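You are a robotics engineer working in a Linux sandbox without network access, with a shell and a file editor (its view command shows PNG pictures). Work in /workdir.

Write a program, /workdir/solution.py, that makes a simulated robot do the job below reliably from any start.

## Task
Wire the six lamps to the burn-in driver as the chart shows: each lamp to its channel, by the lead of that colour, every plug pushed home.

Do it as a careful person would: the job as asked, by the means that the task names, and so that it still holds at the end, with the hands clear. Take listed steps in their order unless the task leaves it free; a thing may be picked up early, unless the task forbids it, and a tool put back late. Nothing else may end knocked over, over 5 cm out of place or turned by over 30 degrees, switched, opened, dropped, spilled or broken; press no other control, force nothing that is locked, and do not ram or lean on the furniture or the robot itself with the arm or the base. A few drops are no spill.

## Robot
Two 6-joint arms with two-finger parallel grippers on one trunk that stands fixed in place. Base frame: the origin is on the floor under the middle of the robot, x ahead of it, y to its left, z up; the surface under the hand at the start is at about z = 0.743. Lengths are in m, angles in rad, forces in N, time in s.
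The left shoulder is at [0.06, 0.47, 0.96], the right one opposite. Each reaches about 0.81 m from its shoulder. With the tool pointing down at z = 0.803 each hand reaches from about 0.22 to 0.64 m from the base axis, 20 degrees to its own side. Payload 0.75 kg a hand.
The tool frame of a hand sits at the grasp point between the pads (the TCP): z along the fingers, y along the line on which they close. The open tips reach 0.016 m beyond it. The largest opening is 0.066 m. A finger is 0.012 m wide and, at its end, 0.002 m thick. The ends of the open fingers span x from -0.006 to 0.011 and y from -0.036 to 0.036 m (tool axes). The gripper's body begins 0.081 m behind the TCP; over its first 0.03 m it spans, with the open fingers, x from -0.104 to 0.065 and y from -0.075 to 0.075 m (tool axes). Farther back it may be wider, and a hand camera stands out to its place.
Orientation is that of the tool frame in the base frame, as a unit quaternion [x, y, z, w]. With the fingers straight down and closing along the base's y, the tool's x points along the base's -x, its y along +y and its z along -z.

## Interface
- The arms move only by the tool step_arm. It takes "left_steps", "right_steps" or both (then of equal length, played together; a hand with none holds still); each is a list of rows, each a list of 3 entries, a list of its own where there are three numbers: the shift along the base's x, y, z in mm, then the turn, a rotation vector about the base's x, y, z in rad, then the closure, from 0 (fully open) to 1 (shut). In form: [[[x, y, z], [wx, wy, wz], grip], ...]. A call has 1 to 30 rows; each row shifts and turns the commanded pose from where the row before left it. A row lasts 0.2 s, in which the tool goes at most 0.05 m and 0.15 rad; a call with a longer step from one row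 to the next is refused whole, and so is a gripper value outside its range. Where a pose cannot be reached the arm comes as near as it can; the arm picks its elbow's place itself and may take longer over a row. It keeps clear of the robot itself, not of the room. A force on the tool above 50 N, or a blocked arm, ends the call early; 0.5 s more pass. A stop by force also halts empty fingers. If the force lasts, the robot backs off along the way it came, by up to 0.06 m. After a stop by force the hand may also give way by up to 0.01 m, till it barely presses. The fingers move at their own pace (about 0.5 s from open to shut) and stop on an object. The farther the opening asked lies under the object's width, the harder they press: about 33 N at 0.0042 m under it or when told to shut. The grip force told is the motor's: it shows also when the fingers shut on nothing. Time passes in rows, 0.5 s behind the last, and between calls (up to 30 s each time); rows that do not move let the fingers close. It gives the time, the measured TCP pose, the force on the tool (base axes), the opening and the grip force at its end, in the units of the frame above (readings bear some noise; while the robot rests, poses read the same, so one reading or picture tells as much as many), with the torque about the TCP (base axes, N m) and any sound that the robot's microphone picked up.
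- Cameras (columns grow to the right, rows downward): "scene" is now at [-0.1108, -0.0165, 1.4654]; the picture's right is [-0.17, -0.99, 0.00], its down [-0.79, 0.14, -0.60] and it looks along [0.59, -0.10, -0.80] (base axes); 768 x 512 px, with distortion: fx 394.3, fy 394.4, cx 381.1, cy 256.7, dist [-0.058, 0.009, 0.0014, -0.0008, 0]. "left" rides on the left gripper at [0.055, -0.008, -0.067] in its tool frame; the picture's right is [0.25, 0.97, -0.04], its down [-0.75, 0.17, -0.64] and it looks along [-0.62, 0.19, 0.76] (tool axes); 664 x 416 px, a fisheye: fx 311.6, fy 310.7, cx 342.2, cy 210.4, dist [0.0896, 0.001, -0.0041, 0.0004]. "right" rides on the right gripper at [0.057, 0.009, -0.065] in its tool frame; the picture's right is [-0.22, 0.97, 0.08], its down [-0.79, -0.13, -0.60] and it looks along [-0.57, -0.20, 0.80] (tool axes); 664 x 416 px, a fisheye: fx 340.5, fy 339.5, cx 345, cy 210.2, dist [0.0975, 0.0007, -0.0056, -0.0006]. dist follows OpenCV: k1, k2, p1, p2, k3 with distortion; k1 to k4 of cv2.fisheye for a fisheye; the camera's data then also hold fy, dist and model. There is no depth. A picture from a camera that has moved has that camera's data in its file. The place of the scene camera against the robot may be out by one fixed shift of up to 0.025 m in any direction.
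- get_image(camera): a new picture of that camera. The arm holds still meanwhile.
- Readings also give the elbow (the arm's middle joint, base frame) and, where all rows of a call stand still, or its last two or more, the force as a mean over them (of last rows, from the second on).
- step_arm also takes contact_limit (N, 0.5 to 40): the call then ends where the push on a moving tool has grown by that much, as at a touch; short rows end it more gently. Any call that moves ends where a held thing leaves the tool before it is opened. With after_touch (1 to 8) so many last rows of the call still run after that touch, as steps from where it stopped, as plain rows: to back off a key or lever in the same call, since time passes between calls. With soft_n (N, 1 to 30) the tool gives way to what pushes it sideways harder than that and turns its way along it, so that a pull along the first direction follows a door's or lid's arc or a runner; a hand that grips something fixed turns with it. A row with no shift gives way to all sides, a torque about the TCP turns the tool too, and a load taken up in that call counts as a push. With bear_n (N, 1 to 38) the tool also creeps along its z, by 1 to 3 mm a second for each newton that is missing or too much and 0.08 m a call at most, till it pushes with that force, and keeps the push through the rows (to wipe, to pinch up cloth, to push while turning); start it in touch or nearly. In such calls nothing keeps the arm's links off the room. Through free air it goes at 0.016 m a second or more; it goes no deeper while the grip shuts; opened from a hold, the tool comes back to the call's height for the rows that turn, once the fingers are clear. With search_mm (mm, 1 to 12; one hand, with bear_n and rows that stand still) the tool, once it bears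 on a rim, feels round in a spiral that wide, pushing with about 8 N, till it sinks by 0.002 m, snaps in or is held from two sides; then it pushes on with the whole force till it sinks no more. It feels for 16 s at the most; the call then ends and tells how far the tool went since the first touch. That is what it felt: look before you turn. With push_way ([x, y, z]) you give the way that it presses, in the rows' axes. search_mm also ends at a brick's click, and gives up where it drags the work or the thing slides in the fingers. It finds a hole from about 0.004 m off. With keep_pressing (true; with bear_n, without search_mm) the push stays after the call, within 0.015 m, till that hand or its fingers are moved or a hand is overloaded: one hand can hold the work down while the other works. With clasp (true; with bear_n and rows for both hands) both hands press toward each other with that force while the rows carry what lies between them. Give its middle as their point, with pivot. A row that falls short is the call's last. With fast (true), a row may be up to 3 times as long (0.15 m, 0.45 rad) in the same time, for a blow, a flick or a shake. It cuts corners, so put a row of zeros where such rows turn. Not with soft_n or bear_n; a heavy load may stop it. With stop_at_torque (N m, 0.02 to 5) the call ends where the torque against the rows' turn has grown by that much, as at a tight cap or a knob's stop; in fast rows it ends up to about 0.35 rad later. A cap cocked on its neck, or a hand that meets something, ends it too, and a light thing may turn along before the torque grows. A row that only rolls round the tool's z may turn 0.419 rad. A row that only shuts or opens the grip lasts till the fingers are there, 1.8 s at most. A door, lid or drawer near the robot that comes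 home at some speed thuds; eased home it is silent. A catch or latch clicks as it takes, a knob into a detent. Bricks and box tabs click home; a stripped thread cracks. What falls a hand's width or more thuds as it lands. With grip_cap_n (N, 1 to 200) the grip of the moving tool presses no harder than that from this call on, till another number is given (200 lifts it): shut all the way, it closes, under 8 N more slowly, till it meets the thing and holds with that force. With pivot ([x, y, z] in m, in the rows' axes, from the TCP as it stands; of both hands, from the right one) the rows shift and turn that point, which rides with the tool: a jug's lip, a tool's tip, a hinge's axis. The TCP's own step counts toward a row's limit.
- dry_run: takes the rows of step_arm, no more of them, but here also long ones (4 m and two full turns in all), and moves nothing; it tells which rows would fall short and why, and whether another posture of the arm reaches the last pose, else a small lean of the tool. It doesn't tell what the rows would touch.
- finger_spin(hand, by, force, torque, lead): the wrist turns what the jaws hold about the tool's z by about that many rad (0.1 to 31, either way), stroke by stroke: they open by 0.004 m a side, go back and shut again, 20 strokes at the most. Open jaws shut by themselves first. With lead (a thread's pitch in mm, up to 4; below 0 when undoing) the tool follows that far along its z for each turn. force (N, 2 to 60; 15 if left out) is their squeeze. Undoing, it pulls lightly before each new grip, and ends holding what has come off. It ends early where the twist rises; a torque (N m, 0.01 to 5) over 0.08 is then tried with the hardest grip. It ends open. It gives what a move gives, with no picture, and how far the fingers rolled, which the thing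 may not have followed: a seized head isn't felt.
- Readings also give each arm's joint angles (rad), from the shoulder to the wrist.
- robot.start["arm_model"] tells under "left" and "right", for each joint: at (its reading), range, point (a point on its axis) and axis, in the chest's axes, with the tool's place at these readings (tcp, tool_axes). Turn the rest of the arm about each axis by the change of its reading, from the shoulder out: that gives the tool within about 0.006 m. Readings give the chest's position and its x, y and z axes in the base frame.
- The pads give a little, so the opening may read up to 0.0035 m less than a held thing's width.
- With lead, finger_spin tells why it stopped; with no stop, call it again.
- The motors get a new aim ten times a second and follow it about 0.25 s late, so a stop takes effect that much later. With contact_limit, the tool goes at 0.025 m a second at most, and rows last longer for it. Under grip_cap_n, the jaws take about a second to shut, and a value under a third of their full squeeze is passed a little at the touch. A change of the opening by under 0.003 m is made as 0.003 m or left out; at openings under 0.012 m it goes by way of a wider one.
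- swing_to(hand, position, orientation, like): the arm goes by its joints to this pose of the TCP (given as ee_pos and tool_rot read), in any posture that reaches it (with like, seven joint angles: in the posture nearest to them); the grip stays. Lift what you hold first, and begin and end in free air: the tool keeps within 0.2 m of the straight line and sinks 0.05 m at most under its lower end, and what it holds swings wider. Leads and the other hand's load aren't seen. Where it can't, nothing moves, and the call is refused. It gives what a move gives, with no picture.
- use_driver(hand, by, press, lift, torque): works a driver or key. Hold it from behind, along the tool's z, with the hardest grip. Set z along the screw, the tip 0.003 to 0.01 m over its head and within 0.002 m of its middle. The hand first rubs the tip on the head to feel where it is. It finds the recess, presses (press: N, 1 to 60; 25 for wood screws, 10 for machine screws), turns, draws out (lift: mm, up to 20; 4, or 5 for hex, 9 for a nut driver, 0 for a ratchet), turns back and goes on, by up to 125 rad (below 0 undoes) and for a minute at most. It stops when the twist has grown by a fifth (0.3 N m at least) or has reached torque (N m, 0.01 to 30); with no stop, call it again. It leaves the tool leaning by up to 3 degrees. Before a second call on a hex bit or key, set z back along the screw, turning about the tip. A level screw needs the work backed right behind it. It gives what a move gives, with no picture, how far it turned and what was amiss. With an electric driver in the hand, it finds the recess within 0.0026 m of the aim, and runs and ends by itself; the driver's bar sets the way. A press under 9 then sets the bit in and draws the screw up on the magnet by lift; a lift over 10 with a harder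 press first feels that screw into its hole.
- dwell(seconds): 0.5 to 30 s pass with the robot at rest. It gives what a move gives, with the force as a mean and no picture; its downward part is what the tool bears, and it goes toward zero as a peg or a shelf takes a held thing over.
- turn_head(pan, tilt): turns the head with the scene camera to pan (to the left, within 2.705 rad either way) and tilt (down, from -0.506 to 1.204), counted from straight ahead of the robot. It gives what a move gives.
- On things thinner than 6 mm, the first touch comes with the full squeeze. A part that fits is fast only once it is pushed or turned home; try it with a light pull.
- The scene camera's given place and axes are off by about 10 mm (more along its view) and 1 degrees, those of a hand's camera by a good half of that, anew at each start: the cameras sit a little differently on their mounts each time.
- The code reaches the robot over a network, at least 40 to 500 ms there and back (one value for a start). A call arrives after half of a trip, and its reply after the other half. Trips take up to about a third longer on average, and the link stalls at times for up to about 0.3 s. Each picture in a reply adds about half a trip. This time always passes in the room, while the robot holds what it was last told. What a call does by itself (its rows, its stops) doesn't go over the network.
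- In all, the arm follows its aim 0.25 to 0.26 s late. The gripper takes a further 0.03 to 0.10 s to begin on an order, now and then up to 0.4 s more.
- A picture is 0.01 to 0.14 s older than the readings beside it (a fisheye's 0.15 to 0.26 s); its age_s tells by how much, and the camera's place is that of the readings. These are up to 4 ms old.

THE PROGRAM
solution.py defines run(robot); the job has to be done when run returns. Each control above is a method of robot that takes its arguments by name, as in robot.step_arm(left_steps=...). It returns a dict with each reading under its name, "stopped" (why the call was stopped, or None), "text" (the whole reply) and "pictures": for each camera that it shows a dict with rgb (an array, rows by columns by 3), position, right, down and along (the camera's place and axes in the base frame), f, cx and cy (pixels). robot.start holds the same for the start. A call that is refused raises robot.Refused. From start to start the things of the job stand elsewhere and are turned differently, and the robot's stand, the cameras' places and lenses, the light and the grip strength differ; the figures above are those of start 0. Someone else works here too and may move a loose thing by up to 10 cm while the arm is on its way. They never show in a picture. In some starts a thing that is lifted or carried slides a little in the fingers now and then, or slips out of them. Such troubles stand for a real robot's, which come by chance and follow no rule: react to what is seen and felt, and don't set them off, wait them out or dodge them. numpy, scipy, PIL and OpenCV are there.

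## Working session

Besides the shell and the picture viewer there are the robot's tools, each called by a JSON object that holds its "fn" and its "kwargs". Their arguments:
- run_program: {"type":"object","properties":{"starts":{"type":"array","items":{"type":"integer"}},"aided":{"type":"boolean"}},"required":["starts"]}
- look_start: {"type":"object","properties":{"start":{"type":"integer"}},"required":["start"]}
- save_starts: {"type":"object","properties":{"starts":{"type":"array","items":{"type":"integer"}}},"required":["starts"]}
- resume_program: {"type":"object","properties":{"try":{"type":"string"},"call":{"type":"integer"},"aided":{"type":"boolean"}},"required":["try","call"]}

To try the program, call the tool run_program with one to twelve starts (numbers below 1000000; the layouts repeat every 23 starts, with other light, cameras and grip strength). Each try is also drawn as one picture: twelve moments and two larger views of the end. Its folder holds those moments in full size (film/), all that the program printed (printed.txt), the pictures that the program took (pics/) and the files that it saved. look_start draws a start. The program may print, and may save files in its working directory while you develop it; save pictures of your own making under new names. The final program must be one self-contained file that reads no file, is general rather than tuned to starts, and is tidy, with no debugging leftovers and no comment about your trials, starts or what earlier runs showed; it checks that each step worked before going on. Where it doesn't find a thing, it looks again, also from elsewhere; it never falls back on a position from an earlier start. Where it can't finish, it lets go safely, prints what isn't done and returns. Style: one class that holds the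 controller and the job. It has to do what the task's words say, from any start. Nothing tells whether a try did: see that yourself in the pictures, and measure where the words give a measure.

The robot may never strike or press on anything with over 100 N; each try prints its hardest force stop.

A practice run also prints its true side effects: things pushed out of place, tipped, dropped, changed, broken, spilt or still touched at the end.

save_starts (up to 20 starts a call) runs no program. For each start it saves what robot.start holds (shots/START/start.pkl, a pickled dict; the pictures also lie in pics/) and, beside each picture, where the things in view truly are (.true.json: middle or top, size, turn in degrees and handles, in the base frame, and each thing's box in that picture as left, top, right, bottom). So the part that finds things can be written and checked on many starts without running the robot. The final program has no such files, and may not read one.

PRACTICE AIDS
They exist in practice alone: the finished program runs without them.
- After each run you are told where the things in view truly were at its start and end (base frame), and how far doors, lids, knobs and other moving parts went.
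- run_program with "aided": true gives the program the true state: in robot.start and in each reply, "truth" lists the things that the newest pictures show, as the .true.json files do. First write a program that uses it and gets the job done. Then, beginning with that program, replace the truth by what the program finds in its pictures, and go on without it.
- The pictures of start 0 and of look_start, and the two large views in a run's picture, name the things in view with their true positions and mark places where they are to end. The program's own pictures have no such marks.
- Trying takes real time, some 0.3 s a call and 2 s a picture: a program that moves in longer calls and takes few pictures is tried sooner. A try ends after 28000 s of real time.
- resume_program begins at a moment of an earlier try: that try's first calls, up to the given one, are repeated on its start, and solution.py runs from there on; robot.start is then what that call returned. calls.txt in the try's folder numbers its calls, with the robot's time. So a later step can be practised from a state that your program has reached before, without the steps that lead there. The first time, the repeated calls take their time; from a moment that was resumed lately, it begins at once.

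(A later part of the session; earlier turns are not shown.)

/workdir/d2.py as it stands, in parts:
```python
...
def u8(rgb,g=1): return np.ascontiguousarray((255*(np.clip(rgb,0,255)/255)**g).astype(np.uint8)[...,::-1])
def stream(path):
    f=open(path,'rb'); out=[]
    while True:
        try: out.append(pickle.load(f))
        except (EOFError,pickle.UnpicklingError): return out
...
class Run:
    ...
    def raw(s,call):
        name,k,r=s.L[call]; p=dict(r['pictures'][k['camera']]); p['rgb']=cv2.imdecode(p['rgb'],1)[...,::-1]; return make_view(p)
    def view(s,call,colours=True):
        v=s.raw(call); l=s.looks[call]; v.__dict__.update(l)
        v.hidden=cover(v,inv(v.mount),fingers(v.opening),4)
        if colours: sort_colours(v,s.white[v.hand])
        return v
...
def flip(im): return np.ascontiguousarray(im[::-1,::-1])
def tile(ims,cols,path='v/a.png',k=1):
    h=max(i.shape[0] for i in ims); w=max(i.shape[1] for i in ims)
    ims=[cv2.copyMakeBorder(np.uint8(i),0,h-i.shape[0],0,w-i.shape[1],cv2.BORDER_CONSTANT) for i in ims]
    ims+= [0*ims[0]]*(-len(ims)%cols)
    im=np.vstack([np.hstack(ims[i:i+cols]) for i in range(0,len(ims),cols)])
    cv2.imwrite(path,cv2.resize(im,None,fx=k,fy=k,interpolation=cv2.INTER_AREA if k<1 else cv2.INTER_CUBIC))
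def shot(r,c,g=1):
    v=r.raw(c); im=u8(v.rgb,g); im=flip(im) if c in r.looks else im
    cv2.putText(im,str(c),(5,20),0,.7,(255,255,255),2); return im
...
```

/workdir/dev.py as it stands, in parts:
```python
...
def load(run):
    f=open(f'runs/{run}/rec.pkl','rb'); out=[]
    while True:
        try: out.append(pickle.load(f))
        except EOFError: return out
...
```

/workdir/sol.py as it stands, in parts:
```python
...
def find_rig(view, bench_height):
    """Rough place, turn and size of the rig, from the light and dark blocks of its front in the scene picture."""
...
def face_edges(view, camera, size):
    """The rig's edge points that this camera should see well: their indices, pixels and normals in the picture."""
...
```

```bash
cd /workdir && cat src/p5_plug.py rec.py d2.py lg.py
```

```text
# ---------------------------------------------------------------- the leads

def ramp(values, low, high):
    return np.clip((values - low) / (high - low), 0, 1)


def heading(angles):
    return np.stack([np.cos(angles), np.sin(angles), np.zeros_like(angles)], -1)


def yaw_of(matrix):
    return np.arctan2(matrix[..., 1, 0], matrix[..., 0, 0])


def yawed(places, yaws):
    return pose(places, np.asarray(yaws)[..., None] * [0, 0, 1])


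def grid(*axes):
    """All combinations of the values, one to a row."""
    return np.stack(np.meshgrid(*axes, indexing="ij"), -1).reshape(-1, len(axes)).astype(float)


def bench_map(view, image):
    """An image of the view as seen from above: rows run from the rig's front to the robot, columns to the right."""
    return sample(image, plane_pixels(view, view.camera, [*MAP_CORNER, PLUG_HEIGHT], [0, -MAP_STEP, 0],
                                      [-MAP_STEP, 0, 0], MAP_SIZE))


def sort_colours(view, white):
    """Gives the view, for each lead colour, a soft mask and an image of how much of that colour's light there is."""
    def excess(origin):
        ways = np.float32(list(COLOURS.values())[:5]) - origin
        along = (rgb - total * origin) @ unit(ways).T
        return along, along / np.maximum(np.linalg.norm(ways, axis=1), 0.18) / (total + 0.1 * bench.sum())

    rgb = cv2.GaussianBlur(view.rgb / np.float32(white), (0, 0), 0.6)
    on_bench = bench_map(view, np.dstack([rgb, 1 - view.hidden]))[::3, ::3].reshape(-1, 4)
    greenish = on_bench[(on_bench[:, 3] > 0.99) & (on_bench[:, 1] > 1.1 * on_bench[:, 0] + 3), :3]
    bench = np.median(greenish, 0) if len(greenish) else np.float32([80, 110, 108])
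    total = rgb.sum(2, keepdims=True)
    (lights, from_bench), (_, from_grey) = excess(bench / bench.sum()), excess(np.float32(1 / 3))
    masks = ramp(from_bench, 0.25, 0.45) * ramp(from_grey, 0.1, 0.25) * (lights == lights.max(2, keepdims=True))
    tint = np.linalg.norm(rgb / (total + 1) - 1 / 3, axis=2) / max(np.linalg.norm(bench / bench.sum() - 1 / 3), 0.05)
    masks = np.float32(np.dstack([masks, ramp(tint, 0.75, 0.45) * ramp(rgb[..., 0] / bench[0], 0.65, 0.9)]))
    lights = np.float32(np.dstack([lights, rgb[..., 0] - rgb[..., 1] * bench[0] / bench[1]]))
    masks *= ramp(lights / (cv2.dilate(lights * masks, np.ones((5, 5))) + 1), 0.25, 0.5)  # takes off the glow
    view.masks, view.lights = (dict(zip(COLOURS, cv2.split(images))) for images in (masks, lights))
    view.lights["white"] = rgb[..., 0]
    view.bench = np.float32((rgb[..., 1] > 1.1 * rgb[..., 0] + 3) & (from_bench[..., 4] < 0.2))


def plug_solids(size):
    """The body, a box with rounded edges, and the boot, a cone."""
    ways = unit(grid(*[[-27, -1, 1, 27]] * 3))
    body = np.sign(ways) * (PLUG_HALF - 0.0026) + 0.00265 * ways
    ring = heading(np.arange(16) * np.pi / 8)[:, ::-1]
    boot = np.vstack([0.00443 * ring - [PLUG_HALF[0], 0, 0], 0.00255 * ring + [BOOT_END, 0, 0]])
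    return body * size, boot * size


def plug_outline(view, placed, size, count=60):
    """The outline of body and boot together, without the cable's end: own points, pixels and outward normals."""
    spacing = 0.08 / count * view.focal[0] / np.linalg.norm(placed[:3, 3])
    parts = [silhouette(view, placed, solid, spacing) for solid in plug_solids(size)]
    kept = []
    for (points, pixels, normals), (_, other, _) in zip(parts, parts[::-1]):
        other = np.float32(other)
        apart = np.array([cv2.pointPolygonTest(other, tuple(pixel), True) for pixel in pixels]) < -0.5 * spacing
        keep = apart & (points[:, 0] > (BOOT_END + 0.0003) * size)
        kept.append((points[keep], pixels[keep], normals[keep]))
    return [np.vstack(part) for part in zip(*kept)]


def match_plug(view, colour, plugs, shifts, size):
    """Of the plug poses, each tried with all the shifts, the one that the mask fits best, and how well (up to 1)."""
    best = (-1, plugs[0])
    mask, to_camera = cv2.merge([view.masks[colour], 1 - view.hidden]), inv(view.camera)
    for plug in plugs:
        placed = to_camera @ plug
        points, _, normals = plug_outline(view, placed, size, 36)
        across = normals * max(0.0013 * view.focal[0] / np.linalg.norm(placed[:3, 3]), 0.9)
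        pixels = project(view, carry(placed, points) + (shifts @ to_camera[:3, :3].T)[:, None]) + BLOOM * normals
        inner, outer = sample(mask, pixels - across), sample(mask, pixels + across)
        seen = inner[..., 1] * outer[..., 1]
        fits = (inner - outer)[..., 0]
        if view.slopes is not None:  # faint edges count too: in shade, in glare, or with the same colour behind
            fits = np.maximum(fits, np.sum(sample(view.slopes, pixels) * normals, -1) ** 2)
        scores = np.sum(fits * seen, 1) / np.maximum(seen.sum(1), 0.6 * len(points))
        if scores.max() > best[0]:
            best = (scores.max(), pose(shifts[np.argmax(scores)]) @ plug)
    return best


def fit_plug(view, colour, plug, spread, size):
    """Refines a plug's pose on its edges; spread is the doubt of the given pose, in the plug's own frame."""
    x, darkness, placed = np.zeros(6), -view.lights[colour], inv(view.camera) @ plug
    per_mm = view.focal[0] / np.linalg.norm(placed[:3, 3]) / 1000
    for reach in np.maximum(np.array([2.5, 1.8, 1.2, 0.8, 0.6]) * per_mm, 1.5):
        points, pixels, normals = plug_outline(view, placed @ from_six(x), size)
        offsets, steepness = find_edges(darkness, pixels, normals, reach)
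        found = pixels + (offsets[:, None] - BLOOM) * normals
        keep = (sample(1 - view.hidden, found) > 0.9) & (sample(view.masks[colour], found - normals) > 0.3)
        keep &= steepness > 0.3 * np.percentile(steepness, 80)
        if keep.sum() < 10:
            break

        def residuals(xs):
            return edge_errors(view, placed @ from_six(xs), points[keep], found[keep], normals[keep]) * 2 / reach

        x = solve(residuals, x, spread, soft=0.6, rounds=2)[0]
    score, plug = match_plug(view, colour, [plug @ from_six(x)], np.zeros((1, 3)), size)
    return SimpleNamespace(colour=colour, pose=plug, place=plug[:3, 3], score=score, eye=view.camera[:3, 3], socket=None)


def distinct(plugs):
    """The plugs without those that overlap an earlier one of their colour."""
    kept = []
    for plug in plugs:
        if all(np.linalg.norm((plug.place - other.place) @ other.pose[:3, :2] / PLUG_HALF[:2]) > 1.7
               for other in kept if other.colour == plug.colour):
            kept.append(plug)
    return kept


def find_plugs(view, colour, size, near, within):
    """The plugs of a colour that lie on the bench near a place, the best match first."""
    solid = np.uint8(bench_map(view, view.masks[colour] * (1 - view.hidden)) > 0.5)
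    depth = cv2.distanceTransform(cv2.morphologyEx(solid, cv2.MORPH_CLOSE, np.ones((3, 3))), cv2.DIST_L2, 5)
    row, column = np.int32((MAP_CORNER - near[:2]) / MAP_STEP)
    depth *= cv2.circle(np.zeros_like(depth), (column, row), int(within / MAP_STEP), 1, -1)
    depth *= cv2.morphologyEx(cv2.medianBlur(np.uint8(bench_map(view, view.bench)), 5), cv2.MORPH_CLOSE, np.ones((41, 41)))
    depth[:4] = 0
    shifts = grid(range(-5, 6), range(-5, 6), [0]) * 0.0015
    found = []
    for _ in range(16):
        _, thickness, _, (column, row) = cv2.minMaxLoc(depth)
        if thickness * MAP_STEP < 0.005:
            break
        cv2.circle(depth, (column, row), round(0.009 / MAP_STEP), 0, -1)
        spot = np.r_[MAP_CORNER - np.array([row, column]) * MAP_STEP, PLUG_HEIGHT * size]
        score, plug = match_plug(view, colour, yawed(spot, np.arange(24) * np.pi / 12), shifts, size)
        if score > 0.35:
            found.append(fit_plug(view, colour, plug, [0.003, 0.003, 0.001, 0.1, 0.04, 0.2], size))
    return distinct(sorted((plug for plug in found if plug.score > 0.5), key=lambda plug: -plug.score))


def mark_cables(view, plugs, size):
    """Gives the view an image of what shows of each colour besides these plugs."""
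    rest = np.ones_like(view.hidden)
    for plug in plugs:
        placed = inv(view.camera) @ plug.pose
        pin = (CORNERS * [0.005, 0.0025, 0.0025] + [PIN_TIP - 0.005, 0, 0]) * size
        rest *= 1 - cover(view, placed, [*plug_solids(size), pin], int(1.5 + 0.3 / np.linalg.norm(placed[:3, 3])))
    view.cables = np.uint8(255 * cv2.GaussianBlur(cv2.merge(list(view.masks.values())), (0, 0), 0.8) * rest[..., None])


def cables_at(views, points):
    """How much of each colour the nearest view shows at the points; below zero where none sees them."""
    shown, nearest = np.full(points.shape[:-1] + (len(COLOURS),), -0.1), np.full(points.shape[:-1], np.inf)
    for view in views:
        local = carry(inv(view.camera), points)
        pixels, distance = project(view, local), np.linalg.norm(local, axis=-1)
        better = (distance < nearest) & (sample(1 - view.hidden, pixels) > 0.9)
        shown[better], nearest[better] = sample(view.cables, pixels)[better] / 255, distance[better]
    return shown


def follow_cable(views, colour, place, way, first_turn=0.7):
    """Poses along a cable, CABLE_STEP apart, from a place and a way on; each points back to where it began."""
    own, poses, turns = list(COLOURS).index(colour), [], np.arange(-first_turn, first_turn + 0.01, 0.1)
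    place, sure = np.r_[place[:2], CABLE_HEIGHT], 0
    while len(poses) < min(sure + 5, LEAD_LENGTH / CABLE_STEP):
        shown = cables_at(views, place + heading(way + turns)[:, None] * CABLE_STEP * np.c_[[0.5, 1, 1.5, 2]])
        fits = gaussian_filter1d(np.maximum(shown[..., own], 0.4 * shown.max(-1)).mean(1), 1.0, mode="nearest")
        best = np.argmax(fits - 0.05 * np.abs(turns))
        way += turns[best]
        place, turns = place + CABLE_STEP * heading(way), np.linspace(-0.9, 0.9, 19)
        poses.append(yawed(place, way + np.pi))
        sure = len(poses) if shown[best, 1, own] > 0.4 else sure
    return poses[:sure]


def cable_end(views, colour, known):
    """A stand-in for a plug that isn't seen, where its cable runs out farthest from the known places; or None."""
    shown = cables_at(views, BENCH)[:, list(COLOURS).index(colour)]
    start = BENCH[np.argmax(shown - np.linalg.norm((BENCH - BENCH.mean(0)) * [2, 0.5, 0], axis=1))]
    there = follow_cable(views, colour, start, 0.0, np.pi)
    back = there and follow_cable(views, colour, start, yaw_of(there[0]))
    if len(there) + len(back) < 5:
        return None
    end = max(there[-1:] + back[-1:], key=lambda end: min((np.linalg.norm(end[:3, 3] - at) for at in known), default=0))
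    plug = end @ yawed([BOOT_END, 0, 0], np.pi)
    return SimpleNamespace(colour=colour, pose=plug, place=plug[:3, 3], score=0, socket=None)


def refit_cable(view, colour, guess):
    """The pose of the piece of cable nearest to a guess, or None."""
    trials = grid([0], np.arange(-0.016, 0.0161, 0.0005), [0], np.linspace(-0.4, 0.4, 9))
    poses = guess @ yawed(trials[:, :3], trials[:, 3])
    probes = grid(np.linspace(-0.008, 0.008, 5), [-0.005, -0.0015, 0.0015, 0.005], [0])
    shown = cables_at([view], carry(poses, probes))[..., list(COLOURS).index(colour)]
    fits = shown @ np.where(np.abs(probes[:, 1]) < 0.003, 0.1, -0.05) - 10 * np.abs(trials[:, 1])
    return poses[np.argmax(fits)] if fits.max() > 0.4 else None


def lead_across(view, plug, colours, size):
    """Whether a lead of one of the colours lies across the pin of the held plug; poses are in the tool frame."""
    probes = grid(np.arange(0.015, 0.0225, 0.001), np.linspace(-0.008, 0.008, 17), [PLUG_HEIGHT]) * size
    pixels = project(view, carry(inv(view.camera) @ plug, probes)).reshape(-1, 17, 2)
    seen = sample(1 - cover(view, inv(view.camera), fingers(view.opening, [FINGER_END]), 1), pixels)
    shares = [np.sum(sample(view.masks[colour], pixels) * seen, 1) / np.maximum(seen.sum(1), 2) for colour in colours]
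    return any(np.minimum(share[1:], share[:-1]).max() > 0.6 for share in shares)


def unrolled(plug):
    """A plug's pose without its turn about the pin."""
    turn = Rotation.from_euler("ZY", [yaw_of(plug), -np.arcsin(plug[2, 0])])
    return pose(plug[:3, 3], turn.as_rotvec())


def grip_table(alongs, ends, yaws, rolls, leans, depth, gap=GAP):
    """Poses of the tool about what it grips, the fingertips at most depth below that, and how awkward each is."""
    along, end, yaw, roll, lean = grid(alongs, ends, yaws, rolls, leans).T
    poses = stance_pose(np.c_[along, np.zeros((len(along), 2)), end + yaw, roll, lean])
    lowest = carry(poses, np.vstack(fingers(gap, [FINGER_END])))[..., 2].min(1)
    poses[:, 2, 3] += np.maximum(-depth - lowest, 0.001)
    costs = np.abs(np.c_[along - alongs[0], end, yaw, roll, lean - leans[0]]) @ [25, 0.05, 0.8, 1.2, 1]
    return SimpleNamespace(poses=poses, costs=costs, leans=lean, gap=gap)


BENCH = grid(np.arange(-0.34, -0.01, 0.003), np.arange(-0.48, 0.48, 0.0035), [CABLE_HEIGHT])
FIRM_LEANS = (0.38, 0.47, 0.56)
FIRM_GRIPS = grip_table([-0.002, -0.007, 0.002], [0], [0], [0, -0.2, 0.2], FIRM_LEANS, 0.0055)
SOCKET_GRIPS = grip_table([-0.003], [0], [0], [0, -0.25, 0.25, -0.45, 0.45], FIRM_LEANS[:1], 1)
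BODY_GRIPS = grip_table([-0.002, -0.009, 0.007], [0, np.pi], [0, -0.3, 0.3], [0, -0.2, 0.2, -0.35, 0.35],
                        [0.3, 0.1, -0.1, 0.5], 0.0055)
CABLE_GRIPS = grip_table([0], [0, np.pi], [0, -0.35, 0.35, -0.65, 0.65], [0, -0.15, 0.15], [0.25, 0.05, -0.15, 0.45],
                         CABLE_HEIGHT, 0.017)


def clutter(views, colour, plugged, others, tools, gap):
    """For a stack of tool poses: how surely the fingers would land on, or close round, something else (0 to 1).

    Leads of the plugged colours hang in the air near the rig, so there they are looked for above the bench, too.
    """
    probes = grid([-0.003, 0.0037, 0.0105], np.array([-1, -0.75, -0.35, 0.35, 0.75, 1]) * (gap / 2 + 0.0015), [0.014])
    points = carry(tools, probes)
    shown = cables_at(views, points)
    shown[:, np.abs(probes[:, 1]) < 0.008, list(COLOURS).index(colour)] = 0
    blocked = np.maximum(ramp(shown.max((1, 2)), 0.35, 0.85), ramp(plug_distance(others, points).min(1), 0.003, 0))
    rise = SOCKET_HEIGHT * ramp(points[..., :1], -0.16, -0.05) * [0, 0, 1]
    above = cables_at(views, np.hstack([points + share * rise for share in (0.25, 0.5, 0.75)]))
    above *= [other in plugged and other != colour for other in COLOURS]
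    return np.maximum(blocked, 0.45 * ramp(above.sum(2).mean(1), 0, 0.06))


def plug_distance(plugs, points):
    """How far the points are from the nearest of the plugs, as seen from above."""
    distance = np.full(points.shape[:-1], np.inf)
    for plug in plugs:
        outside = np.abs(carry(inv(unrolled(plug.pose)), points)[..., :2]) - [0.021, PLUG_HALF[1]]
        distance = np.minimum(distance, np.linalg.norm(np.maximum(outside, 0), axis=-1))
    return distance


import pickle as _pk, sys as _sys, time as _time, traceback as _tb, re as _re
np.set_printoptions(linewidth=200, formatter={'float': lambda x: '%.1f' % x})
_out = open('out.txt', 'w')
def say(*a): print(*a, file=_out, flush=True)
class Recorder:
    def __init__(s, robot):
        s.r = robot; s.start = robot.start; s.Refused = robot.Refused; s.f = open('rec.pkl', 'wb'); s.n = 0
        _pk.dump(('start', {}, robot.start), s.f)
    def __getattr__(s, name):
        def call(**k):
            r = getattr(s.r, name)(**k); s.n += 1
            q = dict(r); q['pictures'] = {c: dict(p, rgb=cv2.imencode('.jpg', np.asarray(p['rgb'])[..., ::-1], [cv2.IMWRITE_JPEG_QUALITY, 97, cv2.IMWRITE_JPEG_SAMPLING_FACTOR, cv2.IMWRITE_JPEG_SAMPLING_FACTOR_444])[1]) for c, p in r['pictures'].items()}
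            _pk.dump((name, k, q), s.f); s.f.flush()
            extra = [l for l in r['text'].split('\n') if not l.startswith(('left_', 'right_', 'chest', 'head', 'clock', 'left joints', 'right joints', 'taken', 'stops so far', 'heard: snap'))]
            if extra: say(s.n, '   CALL', *extra)
            return r
        return call
class Dev(Wiring):
    looks = open('looks.pkl', 'wb')
    def note(s, *a): say(s.robot.n, *a)
    def look(s, arm, *a, **k):
        v = super().look(arm, *a, **k); v.call = s.robot.n; v.small = np.uint8(v.rgb)
        _pk.dump(dict(call=v.call, hand=arm.name, camera=v.camera, mount=arm.mount, opening=arm.opening, white=getattr(arm, 'white', None), numbers=s.numbers, sighting=v.sighting, home=set(s.home), joints=arm.joints), s.looks); s.looks.flush()
        return v
    def record(s, job):
        s.note("JOB", job.arm.name, job.plug.colour, job.socket, round(job.along, 3), round(job.cost, 2), round(job.tolerance, 2), (s.stance(job.arm, job.handle @ job.grip) * 1000).astype(int), job.spot is not None and (s.stance(job.arm, job.spot)[[0, 1, 3]] * 1000).astype(int))
        P = grid(np.arange(0.02, -0.38, -0.001), np.arange(0.5, -0.5, -0.001), [0.003]).reshape(400, 1000, 3)
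        im = np.zeros((400, 1000, 3), np.uint8); best = np.full((400, 1000), np.inf)
        for v in s.views:
            loc = carry(inv(v.camera), P); px = project(v, loc); d = np.linalg.norm(loc, axis=-1); b = (d < best) & (sample(1 - v.hidden, px) > .9)
            im[b] = sample(v.small, px)[b][:, ::-1]; best[b] = d[b]
        f = lambda p: (int((0.5 - p[1]) * 1000), int((0.02 - p[0]) * 1000))
        for p in job.others + [job.plug]: cv2.circle(im, f(carry(p.pose, np.array([[.026, 0, 0]]))[0]), 2, (0, 0, 0), -1)
        for T, col in ((job.handle @ job.grip, (255, 0, 255)), (getattr(job, 'spot', None), (255, 255, 0))):
            if T is not None:
                for sd in (1, -1): cv2.line(im, *map(f, carry(T, np.array([[-.002, sd * .012, .014], [.01, sd * .012, .014]]))), col, 2)
                cv2.circle(im, f((T @ job.arm.mount)[:3, 3]), 4, col, 1)
        cv2.putText(im, '%d %s %s %s' % (s.robot.n, job.arm.name, job.plug.colour, job.socket), (5, 390), 0, .6, (255, 255, 255), 1)
        cv2.imwrite('job%04d.jpg' % s.robot.n, im)
def run(robot):
    t = _time.time()
    d = Dev(Recorder(robot))
    try: d.run()
    except Exception: say(_tb.format_exc())
    d.note("END", sorted(set(SOCKETS) - d.home), len(d.failures), len(d.spots))
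    say('real', round(_time.time() - t), 'cpu', round(_time.process_time()), 'MB', __import__('resource').getrusage(0).ru_maxrss // 1024)
from sol import *
import pickle,json,time,sys,glob,re
np.set_printoptions(precision=1,suppress=True,linewidth=200)
def u8(rgb,g=1): return np.ascontiguousarray((255*(np.clip(rgb,0,255)/255)**g).astype(np.uint8)[...,::-1])
def stream(path):
    f=open(path,'rb'); out=[]
    while True:
        try: out.append(pickle.load(f))
        except (EOFError,pickle.UnpicklingError): return out
def toolpose(s,h): return pose(s[h+'_ee_pos'],Rotation.from_quat(s[h+'_tool_rot']).as_rotvec())
class Fake:
    def __init__(s,start): s.start=start
class Run:
    def __init__(s,name):
        s.name=name; s.L=stream(f'runs/{name}/rec.pkl'); s.looks={l['call']:l for l in stream(f'runs/{name}/looks.pkl')}
        s.white={}; s.mount={}
        for l in s.looks.values():
            s.mount[l['hand']]=l['mount']
            if l['white'] is not None: s.white[l['hand']]=l['white']
        s.numbers=l['numbers']; s.size=s.numbers[4]
    def raw(s,call):
        name,k,r=s.L[call]; p=dict(r['pictures'][k['camera']]); p['rgb']=cv2.imdecode(p['rgb'],1)[...,::-1]; return make_view(p)
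    def view(s,call,colours=True):
        v=s.raw(call); l=s.looks[call]; v.__dict__.update(l)
        v.hidden=cover(v,inv(v.mount),fingers(v.opening),4)
        if colours: sort_colours(v,s.white[v.hand])
        return v
    def job(s,call):
        """the controller as it was after that call"""
        j=Wiring(Fake(s.L[0][2])); j.note=print
        n=max(i for i in range(call+1) if 'left_ee_pos' in s.L[i][2]); j.take_readings(s.L[n][2])
        l=s.looks[max(c for c in s.looks if c<=call)]; j.numbers=l['numbers']; j.home=set(l['home'])
        j.chart=dict(zip("ABCDEF235164", ["red", "blue", "yellow", "green", "white", "orange"] * 2))
        for a in j.arms:
            a.mount=s.mount[a.name]; a.points=hand_points(a.mount); a.white=s.white[a.name]; a.parked=a.name!=l['hand']
        for a in j.arms: j.learn_reach(a)
        return j
def flip(im): return np.ascontiguousarray(im[::-1,::-1])
def tile(ims,cols,path='v/a.png',k=1):
    h=max(i.shape[0] for i in ims); w=max(i.shape[1] for i in ims)
    ims=[cv2.copyMakeBorder(np.uint8(i),0,h-i.shape[0],0,w-i.shape[1],cv2.BORDER_CONSTANT) for i in ims]
    ims+= [0*ims[0]]*(-len(ims)%cols)
    im=np.vstack([np.hstack(ims[i:i+cols]) for i in range(0,len(ims),cols)])
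    cv2.imwrite(path,cv2.resize(im,None,fx=k,fy=k,interpolation=cv2.INTER_AREA if k<1 else cv2.INTER_CUBIC))
def shot(r,c,g=1):
    v=r.raw(c); im=u8(v.rgb,g); im=flip(im) if c in r.looks else im
    cv2.putText(im,str(c),(5,20),0,.7,(255,255,255),2); return im
def mosaic(views,z=0.003):
    P = grid(np.arange(0.02, -0.42, -0.001), np.arange(0.5, -0.5, -0.001), [z]).reshape(440, 1000, 3)
    im = np.zeros((440, 1000, 3), np.uint8); best = np.full((440, 1000), np.inf)
    for v in views:
        loc = carry(inv(v.camera), P); px = project(v, loc); d = np.linalg.norm(loc, axis=-1); b = (d < best) & (sample(1 - v.hidden, px) > .9)
        im[b] = sample(v.rgb, px)[b][:, ::-1]; best[b] = d[b]
    return im
if __name__=='__main__':
    r=Run(sys.argv[1]); cs=[int(a) for a in sys.argv[4:]]
    tile([shot(r,c) for c in cs],int(sys.argv[2]),k=float(sys.argv[3]))
PAL=np.float32([[0,0,255],[0,140,255],[0,255,255],[0,220,0],[255,80,0],[255,255,255]])
def labels(v): return flip(np.uint8(np.clip(np.dstack([v.masks[c] for c in COLOURS])@PAL,0,255)*(1-v.hidden[...,None])+60*v.hidden[...,None]))
def around(r,c,P,w=60,k=3,g=0.7):
    v=r.view(c,False); p=project(v,carry(inv(v.camera),np.array([P],float)))[0]
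    im=flip(cv2.resize(cv2.getRectSubPix(u8(v.rgb,g),(2*w,2*w),tuple(map(float,p))),None,fx=k,fy=k,interpolation=cv2.INTER_CUBIC))
    cv2.putText(im,str(c),(5,20),0,.7,(255,255,255),2); return im
def calls(r,pat): return [int(l.split()[0]) for l in open(f'runs/{r.name}/out.txt') if re.search(pat,l)]
import sys,re,glob
# compact one-line-per-job view; -f: only troubled jobs
only='-f' in sys.argv
for pat in [a for a in sys.argv[1:] if a[0]!='-']:
  for f in sorted(glob.glob(f'runs/{pat}/out.txt')):
    print('==',f.split('/')[1]); cur=None; out=[]; miss=''
    for l in open(f):
        t=l.split()
        if len(t)<2: continue
        k=t[1]; br=re.findall(r'\[([^\]]*)\]',l); v=[b.split() for b in br]
        if k=='plugs': miss+=t[-1]
        elif k=='JOB':
            cur=[f"{t[0]} {t[2][0]} {t[3]} {t[4][0]} a{t[5]} c{t[6]} t{t[7]} ({v[0][0]},{v[0][1]},{v[0][3]})"+(f">({v[1][0]},{v[1][1]})" if len(v)>1 else '')+(' MISS'+miss if miss!='0' else '')]; out.append(cur); miss=''
        elif cur is None:
            if k not in('mount','sightings') or not only: print(l.strip()[:150])
        elif k=='refit':
            if float(t[2])<0.7 or float(t[3])<0: cur.append(f'refit{t[2]}/{t[3]}')
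        elif k=='blocked':
            b=min(map(float,v[0]))
            if b>0.3: cur.append(f'blk{b}')
        elif k=='shut': cur.append('s%.1f'%(1000*float(t[2])))
        elif k=='held':
            if max(float(t[2]),float(t[3]))<0.5 or float(t[3])>float(t[2])+.1 or float(v[0][2])>3.5: cur.append(f'held{t[2]}/{t[3]}[{v[0][0]},{v[0][2]},{v[0][5]}]{t[-1]}')
        elif k=='pin': cur.append(f'pin[{",".join(v[0])}]r{t[-3]}/{t[-1]}')
        elif k=='push': cur.append(f'{t[3]}/{t[4]}'+('*' if t[5]=='True' else ''))
        elif k=='seat': cur.append(f'seat{t[2]}/{t[3]}')
        elif k=='inspect':
            if abs(float(v[0][0]))>1.5 or float(t[3])<0.5 or t[-1]!='True' or not any(c.startswith('i') for c in cur[1:]): cur.append(f'i{t[2]}:{t[3]}[{v[0][0]},{v[0][2]}]'+('' if t[-1]=='True' else 'blind'))
        elif k=='AGAIN': cur.append(f'AGAIN[{",".join(v[0])}]')
        elif k=='CALL': cur.append(t[0]+(':STOP' if 'stopped' in l else ':REACH' if 'reach' in l else ':'+' '.join(t[2:])[:40].upper()))
        elif k in ('FAILED','DRAPED'): cur.append(k)
        else: out.append([l.strip()[:150],'END'])
    for c in out:
        s=' '.join(c)
        if not only or re.search('[A-Z]{3}',s): print(s.removesuffix(' END'))
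```

```bash
cd /workdir && export OMP_NUM_THREADS=1 OPENBLAS_NUM_THREADS=1 && python3 - <<'E'
from d2 import *
r=Run('015_start59')
cs=sorted(r.looks)
print(cs)
for c in cs: print(c, r.looks[c]['hand'], r.looks[c]['sighting'] and (r.looks[c]['sighting'].marks, round(r.looks[c]['sighting'].share,2), round(r.looks[c]['sighting'].size,3)), r.looks[c]['numbers'][:5]*1000)
tile([shot(r,c) for c in [4]+cs[:3]+cs[7:12]],3,k=0.6)
E
```

```text
[13, 15, 17, 19, 21, 23, 25, 35, 37, 39, 41, 43, 45, 47, 49]
13 right (np.int64(117), np.float64(0.66), np.float64(1.036)) [ 528.4  159.7  745.   -13.  1003.6]
15 right (np.int64(104), np.float64(0.98), np.float64(1.002)) [ 529.2  157.4  750.1  -14.5 1014.8]
17 right (np.int64(138), np.float64(0.72), np.float64(1.07)) [ 529.1  146.5  753.7   -1.2 1034.8]
19 right None [ 529.1  146.5  753.7   -1.2 1034.8]
21 right None [ 529.1  146.5  753.7   -1.2 1034.8]
23 right (np.int64(106), np.float64(1.0), np.float64(1.026)) [ 529.9  144.8  751.9   -1.  1039.7]
25 right (np.int64(169), np.float64(1.0), np.float64(1.039)) [ 525.7  142.8  748.4   -0.9 1042.2]
35 left None [ 525.7  142.8  748.4   -0.9 1042.2]
37 left None [ 525.7  142.8  748.4   -0.9 1042.2]
39 left None [ 525.7  142.8  748.4   -0.9 1042.2]
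41 left None [ 525.7  142.8  748.4   -0.9 1042.2]
43 left None [ 525.7  142.8  748.4   -0.9 1042.2]
45 left (np.int64(162), np.float64(0.69), np.float64(0.975)) [ 519.   155.3  743.4    3.7 1037.5]
47 left None [ 519.   155.3  743.4    3.7 1037.5]
49 left (np.int64(185), np.float64(0.72), np.float64(0.962)) [ 517.8  157.3  731.9   -0.3 1030.1]
```

View /workdir/v/a.png

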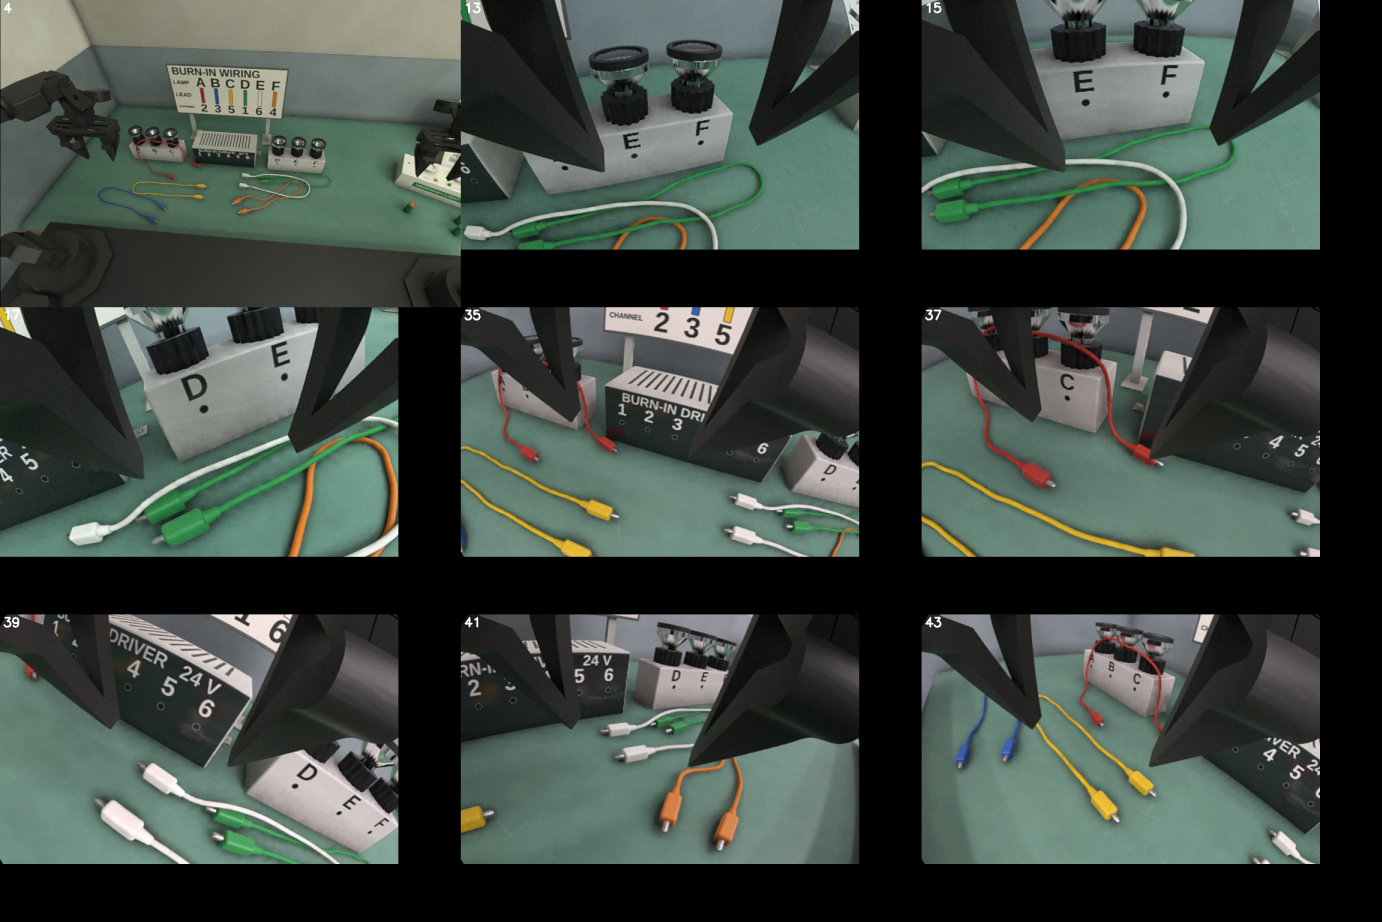

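```bash
cd /workdir && export OMP_NUM_THREADS=1 OPENBLAS_NUM_THREADS=1 && cat > t53.py <<'E'
from d2 import *
r=Run('015_start59')
v=r.raw(4); print(find_rig(v,0.743)[0], find_rig(v,0.743)[1]*1000)
ims=[]
for c in (13,17,25,45,49,15):
    v=r.view(c,False); s=v.sighting
    im=u8(v.rgb,.7)
    for p in face_edges(v,s.camera,s.size)[1]: cv2.circle(im,tuple(np.int32(np.round(p))),1,(0,0,255),-1)
    ims.append(flip(im))
tile(ims,2,k=1)
E
python3 t53.py; ls runs/015_start59; cat runs/015_start59/printed.txt | tail -5
```

```text
0.8327771425247192 [556.5 151.7 743.  -12.5 940. ]
calls.txt
film
film.png
looks.pkl
out.txt
pics
printed.txt
rec.pkl
solution.py
Not done: no plug is home in 1, 2, 3, 4, 5, 6, A, B, C, D, E, F
```

View /workdir/v/a.png

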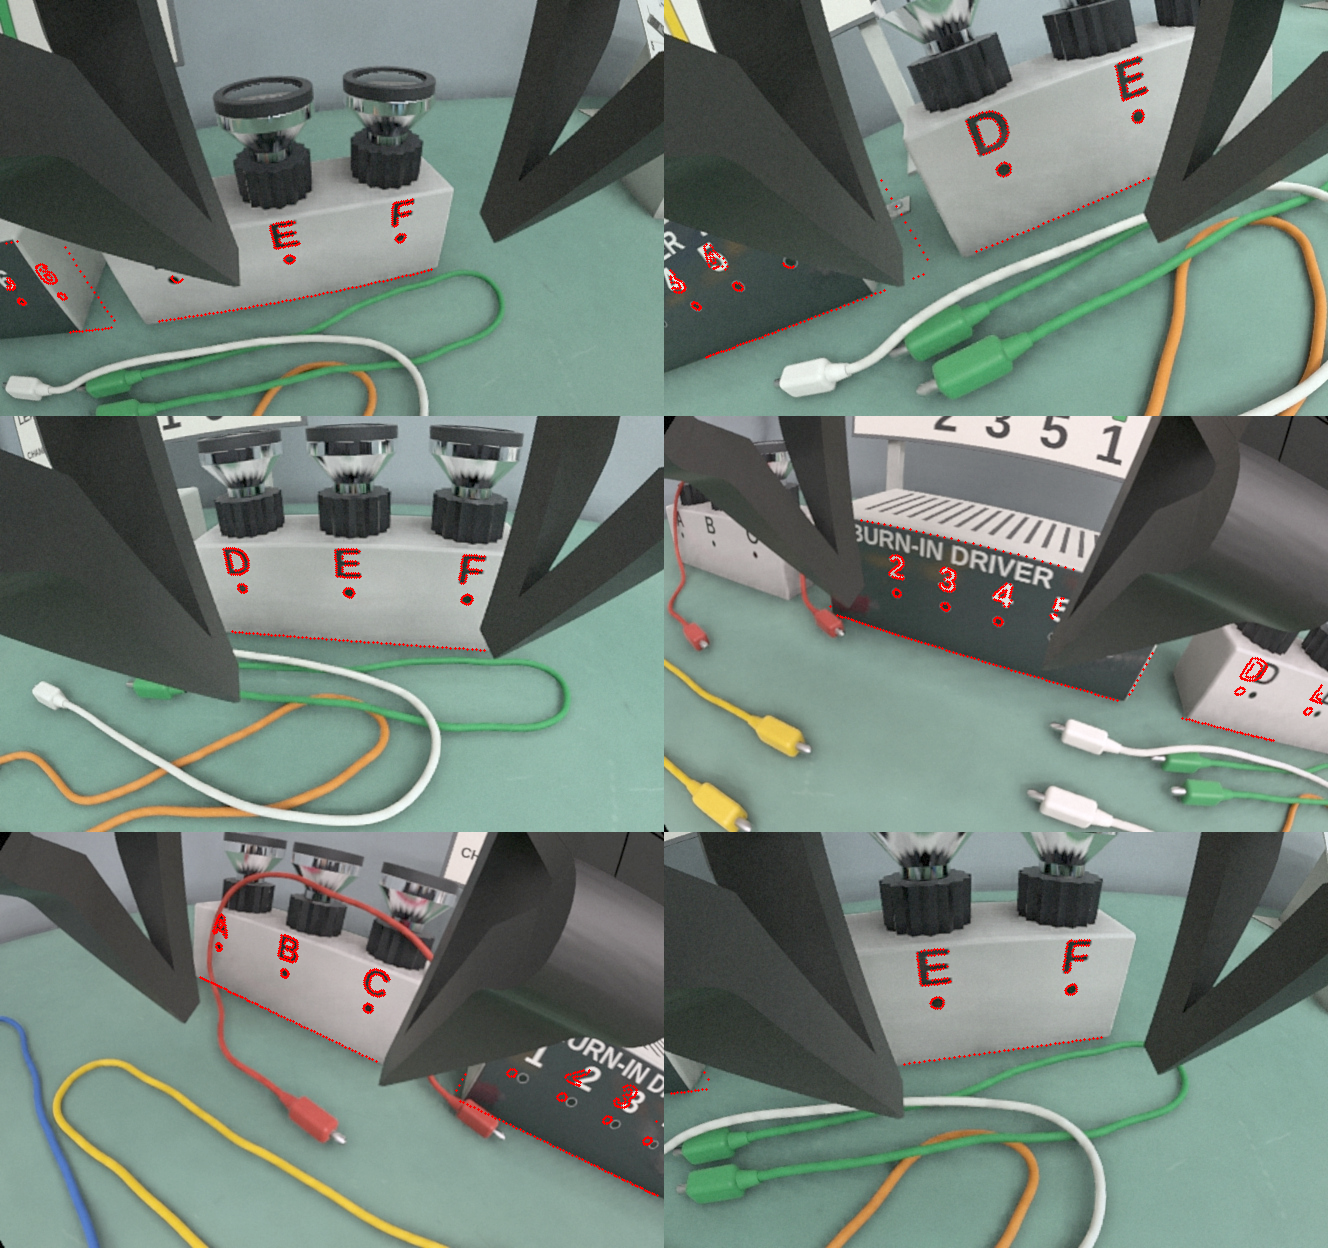

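{"fn": "save_starts", "kwargs": {"starts": [59,60,67,100,101,102,103,104,105,106,107,108,109,110,111,112,113,114,115,116]}}

```text
shots/59: start.pkl, pics/000_scene.true.json, pics/000_right.true.json, pics/000_left.true.json
shots/60: start.pkl, pics/000_scene.true.json, pics/000_right.true.json, pics/000_left.true.json
shots/67: start.pkl, pics/000_scene.true.json, pics/000_right.true.json, pics/000_left.true.json
shots/100: start.pkl, pics/000_scene.true.json, pics/000_right.true.json, pics/000_left.true.json
shots/101: start.pkl, pics/000_scene.true.json, pics/000_right.true.json, pics/000_left.true.json
shots/102: start.pkl, pics/000_scene.true.json, pics/000_right.true.json, pics/000_left.true.json
shots/103: start.pkl, pics/000_scene.true.json, pics/000_right.true.json, pics/000_left.true.json
shots/104: start.pkl, pics/000_scene.true.json, pics/000_right.true.json, pics/000_left.true.json
shots/105: start.pkl, pics/000_scene.true.json, pics/000_right.true.json, pics/000_left.true.json
shots/106: start.pkl, pics/000_scene.true.json, pics/000_right.true.json, pics/000_left.true.json
shots/107: start.pkl, pics/000_scene.true.json, pics/000_right.true.json, pics/000_left.true.json
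shots/108: start.pkl, pics/000_scene.true.json, pics/000_right.true.json, pics/000_left.true.json
shots/109: start.pkl, pics/000_scene.true.json, pics/000_right.true.json, pics/000_left.true.json
shots/110: start.pkl, pics/000_scene.true.json, pics/000_right.true.json, pics/000_left.true.json
shots/111: start.pkl, pics/000_scene.true.json, pics/000_right.true.json, pics/000_left.true.json
shots/112: start.pkl, pics/000_scene.true.json, pics/000_right.true.json, pics/000_left.true.json
shots/113: start.pkl, pics/000_scene.true.json, pics/000_right.true.json, pics/000_left.true.json
shots/114: start.pkl, pics/000_scene.true.json, pics/000_right.true.json, pics/000_left.true.json
shots/115: start.pkl, pics/000_scene.true.json, pics/000_right.true.json, pics/000_left.true.json
shots/116: start.pkl, pics/000_scene.true.json, pics/000_right.true.json, pics/000_left.true.json
```

```bash
cd /workdir && ls shots/59 shots/59/pics; cat shots/59/pics/*scene*.true.json | head -c 3500
```

```text
shots/59:
pics
start.pkl

shots/59/pics:
000_left.json
000_left.png
000_left.true.json
000_right.json
000_right.png
000_right.true.json
000_scene.json
000_scene.png
000_scene.true.json
{"time_s": 0.0, "things": [{"name": "red lead", "centre": [0.505, 0.391, 0.8], "corners": [[0.506, 0.264, 0.755], [0.517, 0.483, 0.81], [0.51, 0.481, 0.782], [0.506, 0.264, 0.755]], "top_z": 0.857, "box": [330, 209, 410, 272]}, {"name": "red plug", "centre": [0.436, 0.333, 0.755], "size": [0.012, 0.012, 0.044], "yaw": -34.0, "tilt": 90, "foot_top_z": [0.749, 0.761], "box": [365, 271, 381, 280]}, {"name": "red plug", "centre": [0.499, 0.245, 0.755], "size": [0.012, 0.012, 0.044], "yaw": 159.0, "tilt": 90, "foot_top_z": [0.749, 0.762], "box": [409, 261, 424, 272]}, {"name": "blue lead", "centre": [0.323, 0.468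, 0.751], "corners": [[0.362, 0.564, 0.751], [0.33, 0.573, 0.751], [0.259, 0.362, 0.755], [0.315, 0.344, 0.755]], "top_z": 0.755, "box": [262, 271, 345, 330]}, {"name": "blue plug", "centre": [0.252, 0.343, 0.755], "size": [0.012, 0.012, 0.044], "yaw": -145.0, "tilt": 90, "foot_top_z": [0.749, 0.761], "box": [324, 328, 340, 342]}, {"name": "blue plug", "centre": [0.305, 0.326, 0.755], "size": [0.012, 0.012, 0.044], "yaw": -85.0, "tilt": 90, "foot_top_z": [0.749, 0.761], "box": [344, 311, 357, 326]}, {"name": "yellow lead", "centre": [0.379, 0.348, 0.751], "corners": [[0.402, 0.226, 0.755], [0.396, 0.454, 0.751], [0.361, 0.451, 0.751], [0.354, 0.227, 0.755]], "top_z": 0.755, "box": [313, 273, 409, 315]}, {"name": "yellow plug", "centre": [0.354, 0.206, 0.755], "size": [0.012, 0.012, 0.044], "yaw": 112.0, "tilt": 90, "foot_top_z": [0.749, 0.761], "box": [401, 313, 421, 322]}, {"name": "yellow plug", "centre": [0.402, 0.206, 0.755], "size": [0.012, 0.012, 0.044], "yaw": 106.0, "tilt": 90, "foot_top_z": [0.749, 0.761], "box": [408, 297, 427, 306]}, {"name": "green lead", "centre": [0.463, -0.163, 0.752], "corners": [[0.485, -0.267, 0.751], [0.466, -0.037, 0.755], [0.444, -0.048, 0.755], [0.452, -0.265, 0.751]], "top_z": 0.756, "box": [533, 310, 649, 354]}, {"name": "green plug", "centre": [0.442, -0.028, 0.755], "size": [0.012, 0.012, 0.044], "yaw": -85.0, "tilt": 89, "foot_top_z": [0.749, 0.761], "box": [516, 314, 537, 323]}, {"name": "green plug", "centre": [0.464, -0.017, 0.755], "size": [0.012, 0.012, 0.044], "yaw": -153.0, "tilt": 90, "foot_top_z": [0.749, 0.761], "box": [513, 307, 534, 314]}, {"name": "white lead", "centre": [0.43, -0.088, 0.757], "corners": [[0.463, 0.027, 0.755], [0.415, 0.033, 0.755], [0.392, -0.173, 0.754], [0.449, -0.18, 0.757]], "top_z": 0.767, "box":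 [497, 303, 607, 362]}, {"name": "white plug", "centre": [0.418, 0.054, 0.755], "size": [0.012, 0.012, 0.044], "yaw": 113.0, "tilt": 90, "foot_top_z": [0.749, 0.761], "box": [477, 311, 497, 321]}, {"name": "white plug", "centre": [0.465, 0.047, 0.755], "size": [0.012, 0.012, 0.044], "yaw": -97.0, "tilt": 90, "foot_top_z": [0.749, 0.761], "box": [485, 296, 505, 305]}, {"name": "orange lead", "centre": [0.386, -0.068, 0.752], "corners": [[0.452, -0.146, 0.751], [0.359, 0.05, 0.755], [0.316, 0.022, 0.755], [0.428, -0.165, 0.751]], "top_z": 0.756, "box": [483, 329, 593, 362]}]}
```

```bash
cd /workdir && export OMP_NUM_THREADS=1 OPENBLAS_NUM_THREADS=1 && python3 - <<'E'
import json,glob,numpy as np,os
for n in sorted(int(os.path.basename(p)) for p in glob.glob('shots/*')):
    T=json.load(open(f'shots/{n}/pics/000_scene.true.json'))['things']
    pl=[t for t in T if 'plug' in t['name']]; le=[t for t in T if 'lead' in t['name']]
    z0=min(t['foot_top_z'][0] for t in pl)
    print(n,n%23,pl[0]['size'][2],z0,[(t['name'][0],round((t['top_z']-z0)*1000)) for t in le if t['top_z']-z0>0.03],[(t['name'][0],round((t['foot_top_z'][1]-z0)*1000)) for t in pl if t['foot_top_z'][1]-z0>0.02], [t['name'] for t in T if 'plug' not in t['name'] and 'lead' not in t['name']])
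E
python3 - <<'E'
import glob,pickle
from d2 import *
print([ (p.split('/')[1][4:],round(stream(p)[-1]['numbers'][4],3)) for p in sorted(glob.glob('runs/01[345]*/looks.pkl'))])
E
```

```text
0 0 0.047 0.743 [] [] []
1 1 0.049 0.746 [] [] []
2 2 0.049 0.75 [] [] []
3 3 0.046 0.742 [] [] []
4 4 0.046 0.741 [] [] []
5 5 0.044 0.743 [] [] []
6 6 0.045 0.749 [] [] []
7 7 0.044 0.733 [] [] []
8 8 0.044 0.741 [] [] []
9 9 0.047 0.732 [] [] []
10 10 0.045 0.741 [] [] []
11 11 0.048 0.733 [] [] []
12 12 0.047 0.741 [] [] []
13 13 0.044 0.749 [('r', 108)] [] []
14 14 0.045 0.736 [] [] []
15 15 0.046 0.734 [] [] []
16 16 0.045 0.749 [] [] []
17 17 0.048 0.749 [] [] []
18 18 0.045 0.736 [('w', 78)] [] []
19 19 0.048 0.735 [] [] []
20 20 0.044 0.732 [] [] []
21 21 0.045 0.732 [] [] []
22 22 0.046 0.736 [] [] []
23 0 0.047 0.743 [] [] []
24 1 0.049 0.746 [] [] []
46 0 0.047 0.743 [] [] []
59 13 0.044 0.749 [('r', 108)] [] []
60 14 0.045 0.736 [] [] []
67 21 0.045 0.732 [] [] []
100 8 0.044 0.74 [] [] []
101 9 0.047 0.732 [] [] []
102 10 0.045 0.741 [] [] []
103 11 0.048 0.733 [] [] []
104 12 0.047 0.741 [] [] []
105 13 0.044 0.749 [('r', 109)] [] []
106 14 0.045 0.736 [] [] []
107 15 0.046 0.734 [] [] []
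108 16 0.045 0.749 [] [] []
109 17 0.048 0.749 [] [] []
110 18 0.045 0.736 [('w', 78)] [] []
111 19 0.048 0.735 [] [] []
112 20 0.044 0.732 [] [] []
113 21 0.045 0.732 [] [] []
114 22 0.046 0.736 [] [] []
115 0 0.047 0.743 [] [] []
116 1 0.049 0.746 [] [] []
[('start0', np.float64(0.991)), ('start12', np.float64(1.0)), ('start15', np.float64(0.968)), ('start20', np.float64(0.929)), ('start46', np.float64(0.991)), ('start47', np.float64(1.028)), ('start48', np.float64(1.031)), ('start49', np.float64(0.972)), ('start50', np.float64(0.978)), ('start51', np.float64(0.935)), ('start52', np.float64(0.953)), ('start53', np.float64(0.931)), ('start54', np.float64(0.928)), ('start55', np.float64(1.0)), ('start56', np.float64(0.949)), ('start57', np.float64(1.01)), ('start58', np.float64(0.999)), ('start59', np.float64(1.03)), ('start60', np.float64(0.948)), ('start61', np.float64(0.969)), ('start62', np.float64(0.957)), ('start63', np.float64(1.015)), ('start64', np.float64(0.951)), ('start65', np.float64(1.007)), ('start66', np.float64(0.93)), ('start67', np.float64(0.952)), ('start68', np.float64(0.965))]
```

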